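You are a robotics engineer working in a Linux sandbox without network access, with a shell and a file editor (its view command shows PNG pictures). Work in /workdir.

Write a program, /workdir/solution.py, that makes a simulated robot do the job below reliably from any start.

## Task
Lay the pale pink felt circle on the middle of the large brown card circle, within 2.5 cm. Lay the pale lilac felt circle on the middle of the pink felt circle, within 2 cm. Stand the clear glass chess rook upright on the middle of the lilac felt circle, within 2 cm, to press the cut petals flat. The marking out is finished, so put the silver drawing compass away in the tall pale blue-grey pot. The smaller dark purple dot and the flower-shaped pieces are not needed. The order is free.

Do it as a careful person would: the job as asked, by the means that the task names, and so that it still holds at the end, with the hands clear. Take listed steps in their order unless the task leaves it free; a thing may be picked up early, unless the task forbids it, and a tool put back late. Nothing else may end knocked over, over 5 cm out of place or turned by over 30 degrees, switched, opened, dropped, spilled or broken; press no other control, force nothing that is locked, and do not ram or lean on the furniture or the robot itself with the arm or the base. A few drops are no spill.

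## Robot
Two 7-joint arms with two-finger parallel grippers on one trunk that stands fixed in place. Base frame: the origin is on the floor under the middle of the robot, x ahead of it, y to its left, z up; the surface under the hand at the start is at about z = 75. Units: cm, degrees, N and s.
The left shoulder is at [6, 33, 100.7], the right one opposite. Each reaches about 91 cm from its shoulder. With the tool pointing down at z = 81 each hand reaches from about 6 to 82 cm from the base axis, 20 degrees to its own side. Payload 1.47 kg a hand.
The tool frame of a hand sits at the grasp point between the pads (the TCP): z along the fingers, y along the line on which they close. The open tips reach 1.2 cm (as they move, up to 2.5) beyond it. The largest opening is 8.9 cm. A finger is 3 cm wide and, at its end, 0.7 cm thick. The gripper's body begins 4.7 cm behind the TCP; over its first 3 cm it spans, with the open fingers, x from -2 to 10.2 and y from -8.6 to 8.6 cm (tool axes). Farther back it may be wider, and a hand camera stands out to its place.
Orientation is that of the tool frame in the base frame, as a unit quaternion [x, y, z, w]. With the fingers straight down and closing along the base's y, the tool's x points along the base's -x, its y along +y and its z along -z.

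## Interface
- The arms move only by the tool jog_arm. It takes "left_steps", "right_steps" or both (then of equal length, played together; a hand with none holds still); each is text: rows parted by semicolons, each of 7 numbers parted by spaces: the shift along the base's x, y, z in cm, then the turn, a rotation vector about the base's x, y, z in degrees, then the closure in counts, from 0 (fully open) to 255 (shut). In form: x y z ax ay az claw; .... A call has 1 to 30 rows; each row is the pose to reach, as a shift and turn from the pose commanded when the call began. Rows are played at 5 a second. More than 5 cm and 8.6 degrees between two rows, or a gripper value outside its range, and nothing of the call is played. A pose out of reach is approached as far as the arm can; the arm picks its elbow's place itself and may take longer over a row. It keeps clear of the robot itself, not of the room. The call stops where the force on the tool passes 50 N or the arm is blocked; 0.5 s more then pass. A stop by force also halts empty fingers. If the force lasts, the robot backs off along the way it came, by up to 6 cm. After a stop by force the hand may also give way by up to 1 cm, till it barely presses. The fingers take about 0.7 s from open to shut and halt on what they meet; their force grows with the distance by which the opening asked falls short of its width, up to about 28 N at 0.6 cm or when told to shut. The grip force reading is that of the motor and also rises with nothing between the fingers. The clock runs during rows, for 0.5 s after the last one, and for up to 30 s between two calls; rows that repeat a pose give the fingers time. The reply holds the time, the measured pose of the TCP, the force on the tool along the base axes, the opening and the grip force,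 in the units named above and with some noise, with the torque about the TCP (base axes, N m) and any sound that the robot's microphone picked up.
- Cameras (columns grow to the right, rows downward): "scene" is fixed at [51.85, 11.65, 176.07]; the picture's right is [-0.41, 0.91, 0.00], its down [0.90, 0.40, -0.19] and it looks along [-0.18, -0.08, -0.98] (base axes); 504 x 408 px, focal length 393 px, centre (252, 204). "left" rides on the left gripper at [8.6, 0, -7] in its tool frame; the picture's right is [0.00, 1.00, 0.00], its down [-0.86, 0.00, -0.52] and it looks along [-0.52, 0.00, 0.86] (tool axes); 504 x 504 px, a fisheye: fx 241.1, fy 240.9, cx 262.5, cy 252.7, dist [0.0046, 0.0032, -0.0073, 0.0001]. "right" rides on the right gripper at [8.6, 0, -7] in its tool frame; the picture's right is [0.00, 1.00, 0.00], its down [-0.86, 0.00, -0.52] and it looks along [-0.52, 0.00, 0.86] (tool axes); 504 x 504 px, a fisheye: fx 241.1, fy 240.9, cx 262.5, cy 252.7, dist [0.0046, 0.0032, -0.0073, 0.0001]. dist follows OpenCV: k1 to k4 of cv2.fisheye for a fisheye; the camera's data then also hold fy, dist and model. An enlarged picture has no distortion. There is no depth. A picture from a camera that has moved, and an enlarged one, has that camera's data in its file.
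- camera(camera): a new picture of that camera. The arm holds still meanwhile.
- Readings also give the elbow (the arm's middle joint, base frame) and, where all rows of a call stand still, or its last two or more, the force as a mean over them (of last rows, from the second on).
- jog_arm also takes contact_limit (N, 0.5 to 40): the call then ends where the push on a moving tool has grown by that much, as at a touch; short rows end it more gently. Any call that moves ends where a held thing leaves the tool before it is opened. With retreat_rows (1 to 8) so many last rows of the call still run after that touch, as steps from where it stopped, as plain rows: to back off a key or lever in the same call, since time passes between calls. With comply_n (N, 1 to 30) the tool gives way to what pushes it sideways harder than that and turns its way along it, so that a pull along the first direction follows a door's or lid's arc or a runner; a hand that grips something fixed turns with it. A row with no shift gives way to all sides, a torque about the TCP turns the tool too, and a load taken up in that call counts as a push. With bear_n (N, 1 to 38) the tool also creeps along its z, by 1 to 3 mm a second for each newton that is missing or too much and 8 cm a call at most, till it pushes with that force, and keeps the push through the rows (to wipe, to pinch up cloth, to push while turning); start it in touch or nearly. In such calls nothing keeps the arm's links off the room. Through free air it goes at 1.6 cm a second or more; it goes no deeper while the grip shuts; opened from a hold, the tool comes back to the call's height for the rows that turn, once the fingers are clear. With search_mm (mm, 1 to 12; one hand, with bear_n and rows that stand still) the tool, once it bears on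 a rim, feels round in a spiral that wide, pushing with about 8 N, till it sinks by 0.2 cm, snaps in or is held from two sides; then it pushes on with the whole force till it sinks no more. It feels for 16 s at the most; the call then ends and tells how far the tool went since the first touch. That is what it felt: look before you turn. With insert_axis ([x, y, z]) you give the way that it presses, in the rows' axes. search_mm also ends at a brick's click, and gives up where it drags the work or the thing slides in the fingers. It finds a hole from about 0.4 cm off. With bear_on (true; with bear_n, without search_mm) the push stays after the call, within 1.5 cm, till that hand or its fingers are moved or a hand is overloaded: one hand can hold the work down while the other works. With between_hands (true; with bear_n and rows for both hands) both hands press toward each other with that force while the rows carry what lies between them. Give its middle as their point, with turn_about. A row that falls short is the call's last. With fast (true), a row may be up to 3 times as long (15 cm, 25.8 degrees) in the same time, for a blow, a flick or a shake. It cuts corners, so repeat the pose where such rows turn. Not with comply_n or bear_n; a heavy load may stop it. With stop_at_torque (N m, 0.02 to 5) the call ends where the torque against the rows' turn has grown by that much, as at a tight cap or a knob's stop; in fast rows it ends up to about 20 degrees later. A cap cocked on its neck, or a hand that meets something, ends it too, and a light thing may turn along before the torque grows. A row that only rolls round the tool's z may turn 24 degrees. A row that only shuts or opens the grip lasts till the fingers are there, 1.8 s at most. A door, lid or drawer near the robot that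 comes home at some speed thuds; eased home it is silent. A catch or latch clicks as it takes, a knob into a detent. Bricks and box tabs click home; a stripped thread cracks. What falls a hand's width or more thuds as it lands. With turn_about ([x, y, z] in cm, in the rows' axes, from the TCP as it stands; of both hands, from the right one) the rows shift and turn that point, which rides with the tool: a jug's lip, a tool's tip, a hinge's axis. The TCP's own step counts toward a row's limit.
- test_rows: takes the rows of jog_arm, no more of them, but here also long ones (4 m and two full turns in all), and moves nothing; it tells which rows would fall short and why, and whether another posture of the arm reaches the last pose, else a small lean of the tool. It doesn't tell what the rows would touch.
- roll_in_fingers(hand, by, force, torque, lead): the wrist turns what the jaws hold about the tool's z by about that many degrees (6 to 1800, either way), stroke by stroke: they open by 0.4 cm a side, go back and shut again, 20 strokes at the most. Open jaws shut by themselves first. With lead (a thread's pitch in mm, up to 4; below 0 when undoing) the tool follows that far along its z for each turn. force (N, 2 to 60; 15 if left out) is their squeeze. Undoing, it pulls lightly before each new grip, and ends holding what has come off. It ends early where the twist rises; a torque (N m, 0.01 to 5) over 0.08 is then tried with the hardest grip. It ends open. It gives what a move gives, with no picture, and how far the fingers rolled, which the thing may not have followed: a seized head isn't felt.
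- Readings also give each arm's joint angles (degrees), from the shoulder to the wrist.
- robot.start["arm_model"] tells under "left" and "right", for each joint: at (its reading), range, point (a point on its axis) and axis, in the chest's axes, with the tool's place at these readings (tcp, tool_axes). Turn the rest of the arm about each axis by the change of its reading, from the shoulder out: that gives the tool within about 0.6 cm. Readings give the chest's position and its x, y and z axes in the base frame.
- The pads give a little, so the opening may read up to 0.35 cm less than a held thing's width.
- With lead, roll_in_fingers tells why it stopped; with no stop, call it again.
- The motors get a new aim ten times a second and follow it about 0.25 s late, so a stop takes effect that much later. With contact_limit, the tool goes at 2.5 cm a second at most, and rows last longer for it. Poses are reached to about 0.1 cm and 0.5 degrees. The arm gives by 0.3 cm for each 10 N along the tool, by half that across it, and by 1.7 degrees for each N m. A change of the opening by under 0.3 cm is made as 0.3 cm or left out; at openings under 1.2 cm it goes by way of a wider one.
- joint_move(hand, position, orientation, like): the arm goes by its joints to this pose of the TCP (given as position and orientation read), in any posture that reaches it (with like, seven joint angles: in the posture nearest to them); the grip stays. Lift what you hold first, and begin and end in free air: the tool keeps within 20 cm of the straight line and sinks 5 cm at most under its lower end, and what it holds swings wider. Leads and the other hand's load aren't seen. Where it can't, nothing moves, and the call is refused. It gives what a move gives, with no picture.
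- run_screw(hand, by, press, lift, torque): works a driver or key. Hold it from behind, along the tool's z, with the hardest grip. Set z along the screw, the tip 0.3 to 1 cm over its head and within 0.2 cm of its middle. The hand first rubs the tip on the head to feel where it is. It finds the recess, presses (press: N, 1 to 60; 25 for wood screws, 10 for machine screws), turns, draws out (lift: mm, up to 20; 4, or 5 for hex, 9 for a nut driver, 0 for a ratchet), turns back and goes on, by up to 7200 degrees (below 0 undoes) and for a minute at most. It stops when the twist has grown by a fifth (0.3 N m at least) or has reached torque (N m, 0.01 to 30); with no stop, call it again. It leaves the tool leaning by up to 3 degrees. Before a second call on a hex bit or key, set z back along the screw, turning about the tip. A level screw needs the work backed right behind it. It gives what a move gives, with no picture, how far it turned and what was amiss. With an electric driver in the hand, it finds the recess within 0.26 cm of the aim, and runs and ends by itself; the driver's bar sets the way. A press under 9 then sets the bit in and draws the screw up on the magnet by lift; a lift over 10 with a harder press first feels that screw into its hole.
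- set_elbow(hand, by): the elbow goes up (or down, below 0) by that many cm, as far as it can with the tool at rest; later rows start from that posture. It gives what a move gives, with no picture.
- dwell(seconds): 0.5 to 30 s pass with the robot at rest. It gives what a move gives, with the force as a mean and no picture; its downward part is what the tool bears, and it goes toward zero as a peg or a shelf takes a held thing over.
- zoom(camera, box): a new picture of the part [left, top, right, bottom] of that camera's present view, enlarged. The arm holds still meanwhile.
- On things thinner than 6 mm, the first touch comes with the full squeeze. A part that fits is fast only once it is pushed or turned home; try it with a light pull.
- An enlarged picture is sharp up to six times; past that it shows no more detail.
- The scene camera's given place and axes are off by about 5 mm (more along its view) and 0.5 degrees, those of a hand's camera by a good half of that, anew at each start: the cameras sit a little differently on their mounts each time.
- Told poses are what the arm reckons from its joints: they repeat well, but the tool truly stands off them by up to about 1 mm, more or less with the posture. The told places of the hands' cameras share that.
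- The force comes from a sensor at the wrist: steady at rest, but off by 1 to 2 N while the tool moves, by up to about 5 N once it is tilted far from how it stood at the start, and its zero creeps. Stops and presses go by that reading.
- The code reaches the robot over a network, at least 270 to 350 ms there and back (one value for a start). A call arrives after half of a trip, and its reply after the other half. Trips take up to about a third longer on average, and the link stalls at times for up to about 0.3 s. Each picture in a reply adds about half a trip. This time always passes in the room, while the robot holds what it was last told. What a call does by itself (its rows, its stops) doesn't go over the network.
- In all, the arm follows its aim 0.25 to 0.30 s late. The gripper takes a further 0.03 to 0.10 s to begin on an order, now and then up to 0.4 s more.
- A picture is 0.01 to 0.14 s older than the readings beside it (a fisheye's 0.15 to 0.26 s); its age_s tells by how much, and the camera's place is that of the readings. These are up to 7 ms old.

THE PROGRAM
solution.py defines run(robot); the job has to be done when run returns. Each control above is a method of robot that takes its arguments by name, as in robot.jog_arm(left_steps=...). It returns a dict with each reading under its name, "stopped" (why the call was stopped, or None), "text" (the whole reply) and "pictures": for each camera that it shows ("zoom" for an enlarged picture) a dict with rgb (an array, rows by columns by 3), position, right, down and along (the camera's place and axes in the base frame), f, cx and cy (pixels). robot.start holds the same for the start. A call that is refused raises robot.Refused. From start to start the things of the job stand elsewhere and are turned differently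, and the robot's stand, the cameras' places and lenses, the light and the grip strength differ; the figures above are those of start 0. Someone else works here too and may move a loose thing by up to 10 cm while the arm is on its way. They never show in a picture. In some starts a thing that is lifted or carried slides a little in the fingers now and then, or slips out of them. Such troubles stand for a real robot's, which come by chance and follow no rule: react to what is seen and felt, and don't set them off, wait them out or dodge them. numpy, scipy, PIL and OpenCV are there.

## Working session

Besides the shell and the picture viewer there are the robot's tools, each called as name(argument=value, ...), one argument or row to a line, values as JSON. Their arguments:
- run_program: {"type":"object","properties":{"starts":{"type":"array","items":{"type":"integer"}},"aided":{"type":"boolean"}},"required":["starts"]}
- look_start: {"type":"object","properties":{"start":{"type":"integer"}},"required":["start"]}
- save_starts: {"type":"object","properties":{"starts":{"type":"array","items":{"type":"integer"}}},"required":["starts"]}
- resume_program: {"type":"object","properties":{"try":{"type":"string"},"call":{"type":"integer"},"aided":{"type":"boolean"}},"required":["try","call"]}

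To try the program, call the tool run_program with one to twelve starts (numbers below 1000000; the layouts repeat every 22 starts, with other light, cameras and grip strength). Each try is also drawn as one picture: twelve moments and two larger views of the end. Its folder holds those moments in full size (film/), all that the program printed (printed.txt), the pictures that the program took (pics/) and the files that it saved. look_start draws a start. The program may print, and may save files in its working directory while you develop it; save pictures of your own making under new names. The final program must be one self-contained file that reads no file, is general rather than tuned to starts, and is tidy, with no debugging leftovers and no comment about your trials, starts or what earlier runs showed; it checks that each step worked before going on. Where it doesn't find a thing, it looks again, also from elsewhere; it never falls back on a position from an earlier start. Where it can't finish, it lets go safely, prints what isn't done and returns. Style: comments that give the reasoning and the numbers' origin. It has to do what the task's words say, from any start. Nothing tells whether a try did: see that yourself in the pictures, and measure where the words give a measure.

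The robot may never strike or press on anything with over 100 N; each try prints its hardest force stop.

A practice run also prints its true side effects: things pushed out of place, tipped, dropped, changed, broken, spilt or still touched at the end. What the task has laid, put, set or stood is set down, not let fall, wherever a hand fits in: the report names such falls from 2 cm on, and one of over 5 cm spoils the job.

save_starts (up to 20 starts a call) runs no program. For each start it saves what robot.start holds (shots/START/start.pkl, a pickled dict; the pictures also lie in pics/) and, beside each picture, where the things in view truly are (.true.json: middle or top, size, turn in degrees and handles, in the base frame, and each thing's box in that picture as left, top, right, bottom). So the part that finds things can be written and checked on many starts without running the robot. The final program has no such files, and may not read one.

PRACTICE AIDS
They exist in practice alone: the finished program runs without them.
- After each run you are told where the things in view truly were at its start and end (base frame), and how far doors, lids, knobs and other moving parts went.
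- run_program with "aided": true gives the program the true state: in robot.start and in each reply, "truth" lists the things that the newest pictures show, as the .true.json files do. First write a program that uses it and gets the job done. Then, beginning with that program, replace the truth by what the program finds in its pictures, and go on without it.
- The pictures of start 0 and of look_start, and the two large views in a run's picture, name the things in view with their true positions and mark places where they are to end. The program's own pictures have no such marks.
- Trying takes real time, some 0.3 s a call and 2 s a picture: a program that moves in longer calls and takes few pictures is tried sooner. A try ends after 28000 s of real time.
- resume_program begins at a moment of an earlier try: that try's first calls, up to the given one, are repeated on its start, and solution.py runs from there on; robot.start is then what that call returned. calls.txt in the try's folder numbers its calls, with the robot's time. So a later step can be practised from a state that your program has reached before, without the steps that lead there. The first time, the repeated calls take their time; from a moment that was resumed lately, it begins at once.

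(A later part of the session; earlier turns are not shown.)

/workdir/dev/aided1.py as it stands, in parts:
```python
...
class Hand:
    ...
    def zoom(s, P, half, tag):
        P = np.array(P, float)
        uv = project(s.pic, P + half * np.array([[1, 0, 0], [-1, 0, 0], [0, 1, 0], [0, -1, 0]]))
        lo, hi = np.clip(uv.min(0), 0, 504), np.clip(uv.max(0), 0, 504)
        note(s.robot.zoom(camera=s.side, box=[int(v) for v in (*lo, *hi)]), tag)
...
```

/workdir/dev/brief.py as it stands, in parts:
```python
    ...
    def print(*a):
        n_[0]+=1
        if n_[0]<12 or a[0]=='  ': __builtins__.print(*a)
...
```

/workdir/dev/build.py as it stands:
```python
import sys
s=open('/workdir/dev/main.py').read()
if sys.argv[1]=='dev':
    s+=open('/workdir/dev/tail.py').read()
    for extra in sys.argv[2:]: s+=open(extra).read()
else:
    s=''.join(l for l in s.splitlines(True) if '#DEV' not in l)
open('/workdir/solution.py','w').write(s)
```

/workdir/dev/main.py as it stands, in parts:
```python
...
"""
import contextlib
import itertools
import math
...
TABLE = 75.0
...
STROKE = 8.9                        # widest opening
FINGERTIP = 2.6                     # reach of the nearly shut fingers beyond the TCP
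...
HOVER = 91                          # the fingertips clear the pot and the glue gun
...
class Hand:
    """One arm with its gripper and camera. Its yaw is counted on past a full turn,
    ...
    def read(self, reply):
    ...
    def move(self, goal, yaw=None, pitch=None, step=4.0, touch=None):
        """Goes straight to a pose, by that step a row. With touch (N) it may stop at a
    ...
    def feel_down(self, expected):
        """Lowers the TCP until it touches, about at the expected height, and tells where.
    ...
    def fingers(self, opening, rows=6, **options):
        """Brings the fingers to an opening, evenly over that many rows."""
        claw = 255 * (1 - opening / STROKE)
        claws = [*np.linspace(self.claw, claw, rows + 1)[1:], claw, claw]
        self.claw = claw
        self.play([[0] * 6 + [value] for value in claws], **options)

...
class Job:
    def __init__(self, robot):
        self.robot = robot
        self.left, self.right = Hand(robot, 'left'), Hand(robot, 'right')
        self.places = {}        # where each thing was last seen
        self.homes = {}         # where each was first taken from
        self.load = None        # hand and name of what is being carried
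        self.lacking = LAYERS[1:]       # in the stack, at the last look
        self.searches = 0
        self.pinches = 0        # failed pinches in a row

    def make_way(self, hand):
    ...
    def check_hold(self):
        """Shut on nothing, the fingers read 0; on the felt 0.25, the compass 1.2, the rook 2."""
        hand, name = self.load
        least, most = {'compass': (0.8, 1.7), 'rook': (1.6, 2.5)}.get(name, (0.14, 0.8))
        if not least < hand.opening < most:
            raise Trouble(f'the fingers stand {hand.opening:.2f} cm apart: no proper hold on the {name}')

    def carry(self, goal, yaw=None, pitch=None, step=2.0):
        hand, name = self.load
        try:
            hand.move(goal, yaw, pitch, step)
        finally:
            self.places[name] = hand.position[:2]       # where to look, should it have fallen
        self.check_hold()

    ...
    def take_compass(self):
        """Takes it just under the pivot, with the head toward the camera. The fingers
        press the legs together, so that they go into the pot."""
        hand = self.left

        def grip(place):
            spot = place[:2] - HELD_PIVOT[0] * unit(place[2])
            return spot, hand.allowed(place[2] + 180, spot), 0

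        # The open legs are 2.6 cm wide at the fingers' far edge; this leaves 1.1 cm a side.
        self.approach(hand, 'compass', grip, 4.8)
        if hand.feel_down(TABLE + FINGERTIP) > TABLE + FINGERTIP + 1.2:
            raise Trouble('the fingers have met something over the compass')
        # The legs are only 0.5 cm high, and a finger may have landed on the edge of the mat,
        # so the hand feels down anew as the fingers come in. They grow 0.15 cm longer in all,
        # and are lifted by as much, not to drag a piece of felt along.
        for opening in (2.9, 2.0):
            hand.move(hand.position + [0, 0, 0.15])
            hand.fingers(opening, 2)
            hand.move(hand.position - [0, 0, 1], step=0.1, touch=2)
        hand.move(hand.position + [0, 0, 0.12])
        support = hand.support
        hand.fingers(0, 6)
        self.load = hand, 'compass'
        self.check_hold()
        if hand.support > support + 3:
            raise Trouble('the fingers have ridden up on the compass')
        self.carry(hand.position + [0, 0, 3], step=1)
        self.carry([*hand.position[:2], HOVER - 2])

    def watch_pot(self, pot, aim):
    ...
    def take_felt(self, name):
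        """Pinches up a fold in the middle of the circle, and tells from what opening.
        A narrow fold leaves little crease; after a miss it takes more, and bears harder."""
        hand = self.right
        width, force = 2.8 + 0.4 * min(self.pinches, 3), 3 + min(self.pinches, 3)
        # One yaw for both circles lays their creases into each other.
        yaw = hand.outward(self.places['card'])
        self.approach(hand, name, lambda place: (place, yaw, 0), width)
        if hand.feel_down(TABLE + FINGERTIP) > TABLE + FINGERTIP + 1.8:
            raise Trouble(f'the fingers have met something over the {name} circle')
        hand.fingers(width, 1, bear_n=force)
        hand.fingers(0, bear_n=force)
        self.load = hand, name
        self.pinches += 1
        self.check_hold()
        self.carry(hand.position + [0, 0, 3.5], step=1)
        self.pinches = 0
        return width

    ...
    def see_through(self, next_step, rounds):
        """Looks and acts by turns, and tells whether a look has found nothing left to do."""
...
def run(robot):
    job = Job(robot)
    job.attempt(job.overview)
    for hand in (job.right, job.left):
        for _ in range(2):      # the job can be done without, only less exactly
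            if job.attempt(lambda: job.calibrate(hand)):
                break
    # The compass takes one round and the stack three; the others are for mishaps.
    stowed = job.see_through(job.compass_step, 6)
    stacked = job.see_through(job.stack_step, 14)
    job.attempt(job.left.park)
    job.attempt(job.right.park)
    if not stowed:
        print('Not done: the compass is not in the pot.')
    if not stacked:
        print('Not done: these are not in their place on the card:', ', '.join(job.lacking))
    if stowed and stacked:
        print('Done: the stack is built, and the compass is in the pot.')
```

View /workdir/view/m.png

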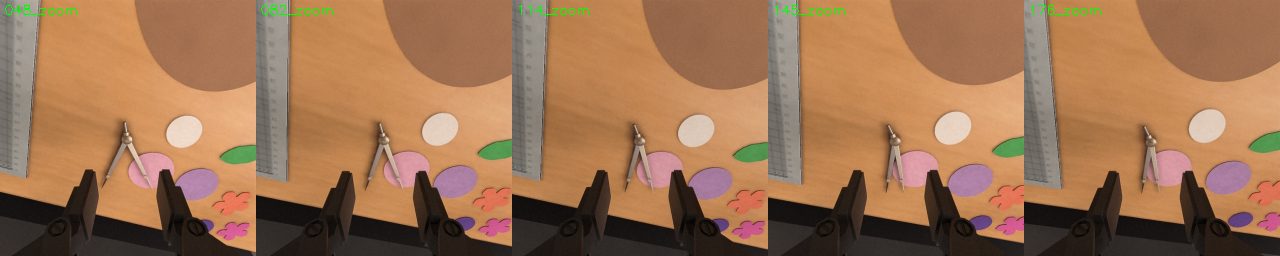

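run_program(
  starts=[5013],
  aided=true,
)

```text
start 5013: the program ran to its end; ended at 148 s after 69 calls; force stops 0; side effects: none; picture: runs/036_start5013/film.png
truly, at the start (base frame, cm): pink felt circle middle [35.0, -7.5, 75.1], its own corners [[32.9, -5.4, 75.1], [32.9, -9.6, 75.1], [37.1, -9.6, 75.1], [37.1, -5.4, 75.1]], 100% lying open; large card circle middle [54.0, -6.0, 75.0], its own corners [[48.3, -0.3, 75.0], [48.3, -11.7, 75.0], [59.7, -11.7, 75.0], [59.7, -0.3, 75.0]], 100% lying open; lilac felt circle middle [35.0, -14.5, 75.1], its own corners [[32.9, -12.4, 75.1], [32.9, -16.6, 75.1], [37.1, -16.6, 75.1], [37.1, -12.4, 75.1]], 100% lying open; glass chess rook middle [34.9, 19.1, 77.8], turned 159.0 degrees; drawing compass middle [35.1, -2.0, 75.4], turned -9.0 degrees; pencil pot middle [64.0, 26.0, 79.7], turned -90.0 degrees; cutting mat middle [44.6, 30.6, 75.1], turned -90.0 degrees; glue gun switch middle [35.0, -38.0, 87.6], slid to 0.0 (shut 0.0, open 1.2); compass leg middle [35.6, -5.6, 75.4], turned to 48.1 degrees (shut 8.0, open 90.0); small white felt dot middle [41.5, -8.5, 75.1], its own corners [[40.1, -7.1, 75.1], [40.1, -9.9, 75.1], [42.9, -9.9, 75.1], [42.9, -7.1, 75.1]], 100% lying open; light felt leaf middle [41.5, -17.1, 75.1], its own corners [[40.2, -14.6, 75.1], [40.8, -18.4, 75.1], [42.8, -19.5, 75.1], [42.2, -15.6, 75.1]], 100% lying open; medium card circle middle [50.5, 24.3, 75.3], its own corners [[48.3, 26.5, 75.3], [48.3, 22.2, 75.3], [52.7, 22.2, 75.3], [52.7, 26.5, 75.3]], 100% lying open; lilac felt sheet middle [36.4, 36.4, 75.4], its own corners [[26.8, 47.4, 75.3], [24.7, 25.8, 75.1], [45.6, 23.3, 75.4], [44.8, 49.8, 75.4]], 100% lying open; coral felt flower middle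 [33.8, -21.8, 75.1], its own corners [[32.1, -19.5, 75.1], [31.0, -22.7, 75.1], [36.6, -22.7, 75.1], [35.5, -19.5, 75.1]], 100% lying open; short pencil middle [49.5, 34.5, 75.7], turned -78.0 degrees; dark felt leaf middle [46.2, -21.6, 75.1], its own corners [[43.5, -20.2, 75.1], [44.6, -22.3, 75.1], [48.5, -22.8, 75.1], [47.4, -20.7, 75.1]], 100% lying open
truly, at the end (base frame, cm): pink felt circle middle [35.0, -7.2, 75.1], its own corners [[32.6, -5.3, 75.1], [33.1, -9.5, 75.1], [37.3, -9.1, 75.1], [36.8, -4.8, 75.1]], 100% lying open; large card circle middle [54.0, -6.0, 75.0], its own corners [[48.3, -0.3, 75.0], [48.3, -11.7, 75.0], [59.7, -11.7, 75.0], [59.7, -0.3, 75.0]], 100% lying open; lilac felt circle middle [35.0, -14.5, 75.1], its own corners [[32.9, -12.4, 75.1], [32.9, -16.6, 75.1], [37.1, -16.6, 75.1], [37.1, -12.4, 75.1]], 100% lying open; glass chess rook middle [34.9, 19.1, 77.8], turned 159.0 degrees; drawing compass middle [65.5, 26.8, 80.5], turned -45.0 degrees; pencil pot middle [64.0, 26.0, 79.7], turned -90.0 degrees; glue gun switch middle [35.0, -38.0, 87.6], slid to 0.0 (shut 0.0, open 1.2); glue stick middle [35.0, -44.6, 85.7], slid to 0.0 (shut 0.0, open 6.8); cordless glue gun middle [35.0, -35.9, 81.1], turned -90.0 degrees; work light switch middle [35.6, -66.4, 98.4], turned to 14.0 degrees (shut -14.0, open 14.0); lilac felt sheet middle [36.4, 36.4, 75.4], its own corners [[26.8, 47.4, 75.3], [24.7, 25.8, 75.1], [45.6, 23.3, 75.4], [44.8, 49.8, 75.4]], 100% lying open; pink felt sheet middle [37.2, 47.8, 75.4], its own corners [[25.8, 56.0, 75.1], [24.6, 42.8, 75.1], [44.0, 35.4, 75.5], [47.0, 62.1, 75.2]], 100% lying open; pink felt flower middle [28.0, -27.0, 75.1], its own corners [[26.3, -24.7, 75.1], [25.2, -27.9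, 75.1], [30.8, -27.9, 75.1], [29.7, -24.7, 75.1]], 100% lying open; cutting mat middle [44.6, 30.6, 75.1], turned -90.0 degrees; short pencil middle [49.5, 34.5, 75.7], turned -78.0 degrees; chalk pencil middle [48.0, -48.0, 75.4], turned -76.0 degrees
truly, parts that move: glue gun switch slides from 0 (shut) to 12 (open) mm: 0 at the start, 0 to 0 on the way, 0 at the end; compass leg turns from 8 (shut) to 90 (open) degrees: 48.1 at the start, 14.6 to 48.1 on the way, 14.6 at the end; glue gun trigger slides from 0 (shut) to 12 (open) mm: -0 at the start, -0 to -0 on the way, -0 at the end; glue stick slides from 0 (shut) to 68 (open) mm: 0 at the start, 0 to 0 on the way, 0 at the end; work light switch turns from -14 (shut) to 14 (open) degrees: 14 at the start, 14 to 14 on the way, 14 at the end
Done: the stack is built, and the compass is in the pot.
```

```bash
cd /workdir && grep -E "#(3[89]|4[0-9]) " runs/036_start5013/out.txt | sed 's/J \[.*ez [0-9.]*//' | cut -c1-130; grep "SEE compass" runs/036_start5013/out.txt | cut -c1-110; cat > dev/x8.py <<'E'

def run(robot):
    hand = Hand(robot, 'left'); hand.claw = 255 * (1 - 4.8 / STROKE)
    _play = hand.play
    def play(rows, **o):
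        text = '; '.join(' '.join(f'{value:.3f}' for value in row[:6]) + f' {round(row[6])}' for row in rows)
        r = robot.jog_arm(left_steps=text, **o); hand.read(r)
        _b.print(hand.position, hand.opening, r['left_wrist_force'], r['left_moment'], r['left_finger_force'], 'stop' if r['stopped'] else '')
        return r['stopped']
    hand.play = play
    _b.print(hand.position, hand.turn.as_quat(), hand.pitch)
    hand.feel_down(TABLE + FINGERTIP)
    for opening in (2.9, 2.0):
        hand.move(hand.position + [0, 0, 0.15])
        hand.fingers(opening, 2)
        hand.move(hand.position - [0, 0, 1], step=0.1, touch=2)
    hand.move(hand.position + [0, 0, 0.12])
    hand.fingers(0, 6)
E
python3 dev/build.py dev /workdir/dev/x8.py
```

```text
   78    #38 l [37.8 -2.9 78.8] o 4.85 F [0.1, -0.4, 0.1]  {'contact_limit': 4}  
   82    #39 l [37.8 -3.  77.4] o 4.85 F [0.2, -0.4, 0.8]  {'contact_limit': 2} stopped in row 12 (left hand): the force on the to
   82    #40 l [37.8 -2.9 77.6] o 4.85 F [0.0, -0.4, 0.2]    
   85    #41 l [37.8 -3.  77.6] o 2.92 F [0.1, -0.6, 1.0]    
   86    #42 l [37.8 -3.  77.6] o 2.92 F [-0.3, -0.3, 1.1]  {'contact_limit': 2} stopped in row 3 (left hand): the force on the to
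   87    #43 l [37.8 -3.  77.7] o 2.92 F [-0.3, -0.4, -0.1]    
   90    #44 l [37.8 -3.  77.7] o 2.04 F [-0.2, -0.4, 0.1]    
   91    #45 l [37.8 -3.  77.6] o 2.04 F [-0.1, -0.1, 0.7]  {'contact_limit': 2} stopped in row 4 (left hand): the force on the to
   92    #46 l [37.8 -3.  77.7] o 2.04 F [-0.3, -0.3, 0.1]    
  100    #47 l [37.8 -3.  77.7] o 1.26 F [-0.3, -0.3, 0.1]    
  101    #48 l [37.7 -2.9 80.6] o 1.26 F [-0.3, -0.3, -0.2]    
  103    #49 l [37.8 -2.9 89.1] o 1.26 F [0.0, -0.4, -0.1]    
    0 SEE compass pic 30 [38.25 -2.65 21.5 ] score 0.76 err [-0.31 -0.1 ] true [38.6 -2.5]
    0 SEE compass pic 34 [38.25 -2.8  21.5 ] score 0.72 err [-0.31 -0.25] true [38.6 -2.5]
    0 SEE compass pic 37 [38.3 -2.8 21.5] score 0.73 err [-0.26 -0.25] true [38.6 -2.5]
```

resume_program(
  try="035_start5013",
  call=37,
)

```text
start 5013: the program ran to its end; ended at 103 s after 10 calls; force stops 0; side effects: compass is still touched; compass leg is still touched; picture: runs/037_start5013/film.png
truly, at the start (base frame, cm): pink felt circle middle [35.0, -7.5, 75.1], its own corners [[32.9, -5.4, 75.1], [32.9, -9.6, 75.1], [37.1, -9.6, 75.1], [37.1, -5.4, 75.1]], 100% lying open; large card circle middle [54.0, -6.0, 75.0], its own corners [[48.3, -0.3, 75.0], [48.3, -11.7, 75.0], [59.7, -11.7, 75.0], [59.7, -0.3, 75.0]], 100% lying open; lilac felt circle middle [35.0, -14.5, 75.1], its own corners [[32.9, -12.4, 75.1], [32.9, -16.6, 75.1], [37.1, -16.6, 75.1], [37.1, -12.4, 75.1]], 100% lying open; glass chess rook middle [34.9, 19.1, 77.8], turned 159.0 degrees; drawing compass middle [35.1, -2.0, 75.4], turned -9.0 degrees; pencil pot middle [64.0, 26.0, 79.7], turned -90.0 degrees; cutting mat middle [44.6, 30.6, 75.1], turned -90.0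 degrees; glue gun switch middle [35.0, -38.0, 87.6], slid to 0.0 (shut 0.0, open 1.2); compass leg middle [35.6, -5.6, 75.4], turned to 48.1 degrees (shut 8.0, open 90.0); small white felt dot middle [41.5, -8.5, 75.1], its own corners [[40.1, -7.1, 75.1], [40.1, -9.9, 75.1], [42.9, -9.9, 75.1], [42.9, -7.1, 75.1]], 100% lying open; light felt leaf middle [41.5, -17.1, 75.1], its own corners [[40.2, -14.6, 75.1], [40.8, -18.4, 75.1], [42.8, -19.5, 75.1], [42.2, -15.6, 75.1]], 100% lying open; medium card circle middle [50.5, 24.3, 75.3], its own corners [[48.3, 26.5, 75.3], [48.3, 22.2, 75.3], [52.7, 22.2, 75.3], [52.7, 26.5, 75.3]], 100% lying open; lilac felt sheet middle [36.4, 36.4, 75.4], its own corners [[26.8, 47.4, 75.3], [24.7, 25.8, 75.1], [45.6, 23.3, 75.4], [44.8, 49.8, 75.4]], 100% lying open; coral felt flower middle [33.8, -21.8, 75.1], its own corners [[32.1, -19.5, 75.1], [31.0, -22.7, 75.1], [36.6, -22.7, 75.1], [35.5, -19.5, 75.1]], 100% lying open; short pencil middle [49.5, 34.5, 75.7], turned -78.0 degrees; dark felt leaf middle [46.2, -21.6, 75.1], its own corners [[43.5, -20.2, 75.1], [44.6, -22.3, 75.1], [48.5, -22.8, 75.1], [47.4, -20.7, 75.1]], 100% lying open
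truly, at the end (base frame, cm): pink felt circle middle [34.8, -7.0, 75.1], its own corners [[32.4, -5.3, 75.1], [33.1, -9.5, 75.1], [37.3, -8.8, 75.1], [36.6, -4.6, 75.1]], 100% lying open; large card circle middle [54.0, -6.0, 75.0], its own corners [[48.3, -0.3, 75.0], [48.3, -11.7, 75.0], [59.7, -11.7, 75.0], [59.7, -0.3, 75.0]], 100% lying open; lilac felt circle middle [35.0, -14.5, 75.1], its own corners [[32.9, -12.4, 75.1], [32.9, -16.6, 75.1], [37.1, -16.6, 75.1], [37.1, -12.4, 75.1]], 100% lying open; glass chess rook middle [34.9, 19.1, 77.8], turned 159.0 degrees; drawing compass middle [35.0, -3.1, 75.4], turned 6.0 degrees; pencil pot middle [64.0, 26.0, 79.7], turned -90.0 degrees; compass leg middle [34.9, -4.8, 75.4], turned to 16.9 degrees (shut 8.0, open 90.0); small white felt dot middle [41.5, -8.5, 75.1], its own corners [[40.1, -7.1, 75.1], [40.1, -9.9, 75.1], [42.9, -9.9, 75.1], [42.9, -7.1, 75.1]], 100% lying open; light felt leaf middle [41.5, -17.1, 75.1], its own corners [[40.2, -14.6, 75.1], [40.8, -18.4, 75.1], [42.8, -19.5, 75.1], [42.2, -15.6, 75.1]], 100% lying open; coral felt flower middle [33.8, -21.8, 75.1], its own corners [[32.1, -19.5, 75.1], [31.0, -22.7, 75.1], [36.6, -22.7, 75.1], [35.5, -19.5, 75.1]], 100% lying open; dark felt leaf middle [46.2, -21.6, 75.1], its own corners [[43.5, -20.2, 75.1], [44.6, -22.3, 75.1], [48.5, -22.8, 75.1], [47.4, -20.7, 75.1]], 100% lying open; glue gun switch middle [35.0, -38.0, 87.6], slid to 0.0 (shut 0.0, open 1.2); small purple felt dot middle [27.0, -21.0, 75.1], its own corners [[25.6, -19.6, 75.1], [25.6, -22.4, 75.1], [28.4, -22.4, 75.1], [28.4, -19.6, 75.1]], 100% lying open; glue stick middle [35.0, -44.6, 85.7], slid to 0.0 (shut 0.0, open 6.8); pink felt flower middle [28.0, -27.0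, 75.1], its own corners [[26.3, -24.7, 75.1], [25.2, -27.9, 75.1], [30.8, -27.9, 75.1], [29.7, -24.7, 75.1]], 100% lying open; glue gun trigger middle [35.0, -36.2, 82.1], slid to -0.0 (shut 0.0, open 1.2)
truly, parts that move: glue gun switch slides from 0 (shut) to 12 (open) mm: 0 at the start, 0 to 0 on the way, 0 at the end; compass leg turns from 8 (shut) to 90 (open) degrees: 48.1 at the start, 16.9 to 48.1 on the way, 16.9 at the end; glue gun trigger slides from 0 (shut) to 12 (open) mm: -0 at the start, -0 to -0 on the way, -0 at the end; glue stick slides from 0 (shut) to 68 (open) mm: 0 at the start, 0 to 0 on the way, 0 at the end
[37.88 -2.98 84.04] [0.98256089 0.18591691 0.00299866 0.        ] 0.33763104130715127
[37.83 -3.   78.76] 4.85 [0.0, -0.7, 0.1] [0.11, 0.0, 0.0] 0.0 
[37.91 -2.97 77.41] 4.85 [-0.4, -0.8, 0.8] [0.1, -0.04, 0.0] 0.3 stop
[37.92 -2.99 77.53] 4.85 [-0.3, -0.6, -0.2] [0.09, -0.05, 0.0] 0.0 
[37.94 -2.99 77.61] 2.92 [-0.2, -0.8, 1.6] [0.02, 0.0, -0.01] 0.0 
[37.93 -2.99 77.62] 2.92 [-0.1, -0.4, 0.6] [0.01, -0.01, 0.0] 0.2 stop
[37.91 -3.   77.72] 2.92 [-0.2, -0.5, -0.2] [0.07, -0.02, -0.01] 0.0 
[37.92 -3.   77.74] 1.78 [-0.1, -0.6, -0.1] [0.1, -0.01, -0.01] 0.1 
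[37.91 -2.96 77.56] 2.04 [-0.1, -0.3, 0.0] [0.04, -0.01, -0.01] 0.0 stop
[37.92 -2.97 77.67] 2.04 [0.0, -0.3, 0.0] [0.05, 0.0, -0.01] 0.0 
[37.94 -2.99 77.65] 1.29 [-0.1, -0.4, 0.1] [0.06, -0.01, 0.0] 20.8
```

```bash
cd /workdir && cat > dev/x8.py <<'E'

def run(robot):
    hand = Hand(robot, 'left'); hand.claw = 255 * (1 - 2.0 / STROKE)
    def play(rows, **o):
        text = '; '.join(' '.join(f'{value:.3f}' for value in row[:6]) + f' {round(row[6])}' for row in rows)
        r = robot.jog_arm(left_steps=text, **o); hand.read(r)
        _b.print(hand.position, hand.opening, r['left_wrist_force'], r['left_moment'], r['left_finger_force'], 'stop' if r['stopped'] else '')
        return r['stopped']
    hand.play = play
    r = robot.start
    _b.print(hand.position, hand.opening, r['left_wrist_force'], r['left_moment'], hand.turn.apply([0, 0, 1]))
    robot.zoom(camera='left', box=[200, 200, 325, 325])
    hand.fingers(0, 6)
    robot.zoom(camera='left', box=[200, 200, 325, 325])
E
python3 dev/build.py dev /workdir/dev/x8.py
```

```text
(no output)
```

resume_program(
  try="035_start5013",
  call=46,
)

```text
start 5013: the program ran to its end; ended at 101 s after 3 calls; force stops 0; side effects: compass is still touched; picture: runs/038_start5013/film.png
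truly, at the start (base frame, cm): pink felt circle middle [35.0, -7.5, 75.1], its own corners [[32.9, -5.4, 75.1], [32.9, -9.6, 75.1], [37.1, -9.6, 75.1], [37.1, -5.4, 75.1]], 100% lying open; large card circle middle [54.0, -6.0, 75.0], its own corners [[48.3, -0.3, 75.0], [48.3, -11.7, 75.0], [59.7, -11.7, 75.0], [59.7, -0.3, 75.0]], 100% lying open; lilac felt circle middle [35.0, -14.5, 75.1], its own corners [[32.9, -12.4, 75.1], [32.9, -16.6, 75.1], [37.1, -16.6, 75.1], [37.1, -12.4, 75.1]], 100% lying open; glass chess rook middle [34.9, 19.1, 77.8], turned 159.0 degrees; drawing compass middle [35.1, -2.0, 75.4], turned -9.0 degrees; pencil pot middle [64.0, 26.0, 79.7], turned -90.0 degrees; cutting mat middle [44.6, 30.6, 75.1], turned -90.0 degrees; glue gun switch middle [35.0, -38.0, 87.6], slid to 0.0 (shut 0.0, open 1.2); compass leg middle [35.6, -5.6, 75.4], turned to 48.1 degrees (shut 8.0, open 90.0); small white felt dot middle [41.5, -8.5, 75.1], its own corners [[40.1, -7.1, 75.1], [40.1, -9.9, 75.1], [42.9, -9.9, 75.1], [42.9, -7.1, 75.1]], 100% lying open; light felt leaf middle [41.5, -17.1, 75.1], its own corners [[40.2, -14.6, 75.1], [40.8, -18.4, 75.1], [42.8, -19.5, 75.1], [42.2, -15.6, 75.1]], 100% lying open; medium card circle middle [50.5, 24.3, 75.3], its own corners [[48.3, 26.5, 75.3], [48.3, 22.2, 75.3], [52.7, 22.2, 75.3], [52.7, 26.5, 75.3]], 100% lying open; lilac felt sheet middle [36.4, 36.4, 75.4], its own corners [[26.8, 47.4, 75.3], [24.7, 25.8, 75.1], [45.6, 23.3, 75.4], [44.8, 49.8, 75.4]], 100% lying open; coral felt flower middle [33.8, -21.8, 75.1], its own corners [[32.1, -19.5, 75.1], [31.0, -22.7, 75.1], [36.6, -22.7, 75.1], [35.5, -19.5, 75.1]], 100% lying open; short pencil middle [49.5, 34.5, 75.7], turned -78.0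 degrees; dark felt leaf middle [46.2, -21.6, 75.1], its own corners [[43.5, -20.2, 75.1], [44.6, -22.3, 75.1], [48.5, -22.8, 75.1], [47.4, -20.7, 75.1]], 100% lying open
truly, at the end (base frame, cm): pink felt circle middle [34.9, -7.2, 75.1], its own corners [[32.6, -5.3, 75.1], [33.0, -9.5, 75.1], [37.2, -9.0, 75.1], [36.8, -4.8, 75.1]], 100% lying open; large card circle middle [54.0, -6.0, 75.0], its own corners [[48.3, -0.3, 75.0], [48.3, -11.7, 75.0], [59.7, -11.7, 75.0], [59.7, -0.3, 75.0]], 100% lying open; lilac felt circle middle [35.0, -14.5, 75.1], its own corners [[32.9, -12.4, 75.1], [32.9, -16.6, 75.1], [37.1, -16.6, 75.1], [37.1, -12.4, 75.1]], 100% lying open; glass chess rook middle [34.9, 19.1, 77.8], turned 159.0 degrees; drawing compass middle [35.1, -2.4, 75.4], turned -6.0 degrees; pencil pot middle [64.0, 26.0, 79.7], turned -90.0 degrees; compass leg middle [35.2, -5.4, 75.4], turned to 36.4 degrees (shut 8.0, open 90.0); small white felt dot middle [41.5, -8.5, 75.1], its own corners [[40.1, -7.1, 75.1], [40.1, -9.9, 75.1], [42.9, -9.9, 75.1], [42.9, -7.1, 75.1]], 100% lying open; light felt leaf middle [41.5, -17.1, 75.1], its own corners [[40.2, -14.6, 75.1], [40.8, -18.4, 75.1], [42.8, -19.5, 75.1], [42.2, -15.6, 75.1]], 100% lying open; coral felt flower middle [33.8, -21.8, 75.1], its own corners [[32.1, -19.5, 75.1], [31.0, -22.7, 75.1], [36.6, -22.7, 75.1], [35.5, -19.5, 75.1]], 100% lying open; dark felt leaf middle [46.2, -21.6, 75.1], its own corners [[43.5, -20.2, 75.1], [44.6, -22.3, 75.1], [48.5, -22.8, 75.1], [47.4, -20.7, 75.1]], 100% lying open; glue gun switch middle [35.0, -38.0, 87.6], slid to 0.0 (shut 0.0, open 1.2); small purple felt dot middle [27.0, -21.0, 75.1], its own corners [[25.6, -19.6, 75.1], [25.6, -22.4,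 75.1], [28.4, -22.4, 75.1], [28.4, -19.6, 75.1]], 100% lying open; glue stick middle [35.0, -44.6, 85.7], slid to 0.0 (shut 0.0, open 6.8); pink felt flower middle [28.0, -27.0, 75.1], its own corners [[26.3, -24.7, 75.1], [25.2, -27.9, 75.1], [30.8, -27.9, 75.1], [29.7, -24.7, 75.1]], 100% lying open; glue gun trigger middle [35.0, -36.2, 82.1], slid to -0.0 (shut 0.0, open 1.2)
truly, parts that move: glue gun switch slides from 0 (shut) to 12 (open) mm: 0 at the start, 0 to 0 on the way, 0 at the end; compass leg turns from 8 (shut) to 90 (open) degrees: 48.1 at the start, 36.4 to 48.1 on the way, 36.4 at the end; glue stick slides from 0 (shut) to 68 (open) mm: 0 at the start, 0 to 0 on the way, 0 at the end; glue gun trigger slides from 0 (shut) to 12 (open) mm: -0 at the start, -0 to -0 on the way, -0 at the end
[37.9  -3.04 78.03] 2.04 [0.1, -0.5, 0.1] [0.08, 0.01, 0.0] [ 6.26439337e-03 -8.49239930e-04 -9.99980018e-01]
[37.91 -3.08 78.24] 0.0 [-0.2, -0.1, 4.3] [0.07, -0.05, 0.0] 14.0
```

```bash
cd /workdir/dev && python3 - <<'E'
s=open('main.py').read()
def rep(a,b):
    global s
    assert s.count(a)==1,a
    s=s.replace(a,b)
rep("import contextlib\n","import collections\nimport contextlib\n")
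rep("        self.pinches = 0        # failed pinches in a row\n","        self.misses = collections.Counter()     # failed grips in a row, for each thing\n")
rep('''        # and are lifted by as much, not to drag a piece of felt along.
        for opening in (2.9, 2.0):
            hand.move(hand.position + [0, 0, 0.15])
''','''        # and are lifted by as much, not to drag a piece of felt along. After a miss they
        # stay lower, since a finger may have slid up onto a leg.
        lift = max(0.15 - 0.08 * self.misses['compass'], 0)
        for opening in (2.9, 2.0):
            hand.move(hand.position + [0, 0, lift])
''')
rep('''        hand.move(hand.position + [0, 0, 0.12])
''','''        hand.move(hand.position + [0, 0, 0.8 * lift])
''')
rep('''        self.load = hand, 'compass'
        self.check_hold()
''','''        self.load = hand, 'compass'
        self.misses['compass'] += 1
        self.check_hold()
''')
rep('''        self.carry([*hand.position[:2], HOVER - 2])
''','''        self.misses['compass'] = 0
        self.carry([*hand.position[:2], HOVER - 2])
''')
rep("        width, force = 2.8 + 0.4 * min(self.pinches, 3), 3 + min(self.pinches, 3)\n","        misses = min(self.misses[name], 3)\n        width, force = 2.8 + 0.4 * misses, 3 + misses\n")
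rep("        self.pinches += 1\n","        self.misses[name] += 1\n")
rep("        self.pinches = 0\n","        self.misses[name] = 0\n")
rep("job.see_through(job.compass_step, 6)","job.see_through(job.compass_step, 10)")
open('main.py','w').write(s)
E
cd .. ; sed -n 66,100p runs/035_start5011/calls.txt | awk '{printf "%s:%s%s ", $1,$2,substr($4,1,1)}'
```

```text
66:143.2j 67:146.1j 68:146.4c 69:146.9c 70:147.4z 71:150.1j 72:153.0j 73:153.3c 74:154.6j 75:154.9c 76:157.1j 77:157.4c 78:159.7j 79:161.5j 80:161.7c 81:163.5j 82:163.8c 83:167.1j 84:169.7j 85:171.2j 86:180.4j 87:181.8j 88:183.5j 89:185.7j 90:187.3j 91:187.7c 92:189.7j 93:190.0c 94:192.1j 95:193.7j 96:194.1c 97:195.9j 98:196.2c 99:199.5j 100:202.3j 
```

```bash
cd /workdir && ls dev && cat dev/build.py && wc -l dev/main.py && cat dev/x7.py && cat dev/brief.py
```

```text
aided1.py
brief.py
build.py
common.py
final_v1.py
final_v2.py
final_v3.py
final_v4.py
lib0.py
main.py
mont.py
moves.py
p0.py
rk.py
t1.py
t10.py
t11.py
t12.py
t13.py
t14.py
t15.py
t16.py
t17.py
t18.py
t19.py
t2.py
t20.py
t21.py
t22.py
t23.py
t24.py
t25.py
t26.py
t27.py
t28.py
t29.py
t3.py
t30.py
t31.py
t4.py
t5.py
t6.py
t7.py
t8.py
t9.py
tail.py
vision.py
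x1.py
x2.py
x3.py
x4.py
x5.py
x6.py
x7.py
x8.py
import sys
s=open('/workdir/dev/main.py').read()
if sys.argv[1]=='dev':
    s+=open('/workdir/dev/tail.py').read()
    for extra in sys.argv[2:]: s+=open(extra).read()
else:
    s=''.join(l for l in s.splitlines(True) if '#DEV' not in l)
open('/workdir/solution.py','w').write(s)
916 dev/main.py

Job.stack_step = lambda s: None
import sys,re,glob
for d in sorted(sum((glob.glob('/workdir/runs/'+a+'*') for a in sys.argv[1:]),[])):
    try: L=open(d+'/out.txt').read().split('\n')
    except FileNotFoundError: print(d,'no out'); continue
    sc={}; n_=[0]
    def print(*a):
        n_[0]+=1
        if n_[0]<12 or a[0]=='  ': __builtins__.print(*a)
    print('==',d.split('/')[-1])
    for l in L:
        m=re.search(r'SEE (\w+) pic (\d+) (None|\[.*?\]) score (\S+) err (None|\[.*?\]) true (.*)',l)
        if m:
            n,pic,p,s,e,t=m.groups()
            big=e!='None' and max(abs(float(v)) for v in e[1:-1].split())>1.0
            sc.setdefault(n,[]).append(('-' if p=='None' else '!' if big else '')+s.replace('0.','.'))
            if big: print('  BIG',l.strip()[:130])
        elif 'PRINT' in l and 'Done' not in l: print(' ',l.strip().replace("'",'').replace(' ','',0)[:330])
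        elif 'FN' in l and 'deepest' not in l and 'False 0.0 ' not in l: print(' ',re.sub(r'np.float\d+|\{.*','',re.sub(r'(\.\d\d)\d+',r'\1',l.strip()))[:100])
        elif 'out of reach' in l or 'sound' in l.lower() or 'heard' in l.lower() or 'blocked' in l: print('  NOTE',l.strip()[:30],l.strip()[-130:])
    print('  ',' | '.join(k+' '+' '.join(v) for k,v in sc.items()))
```

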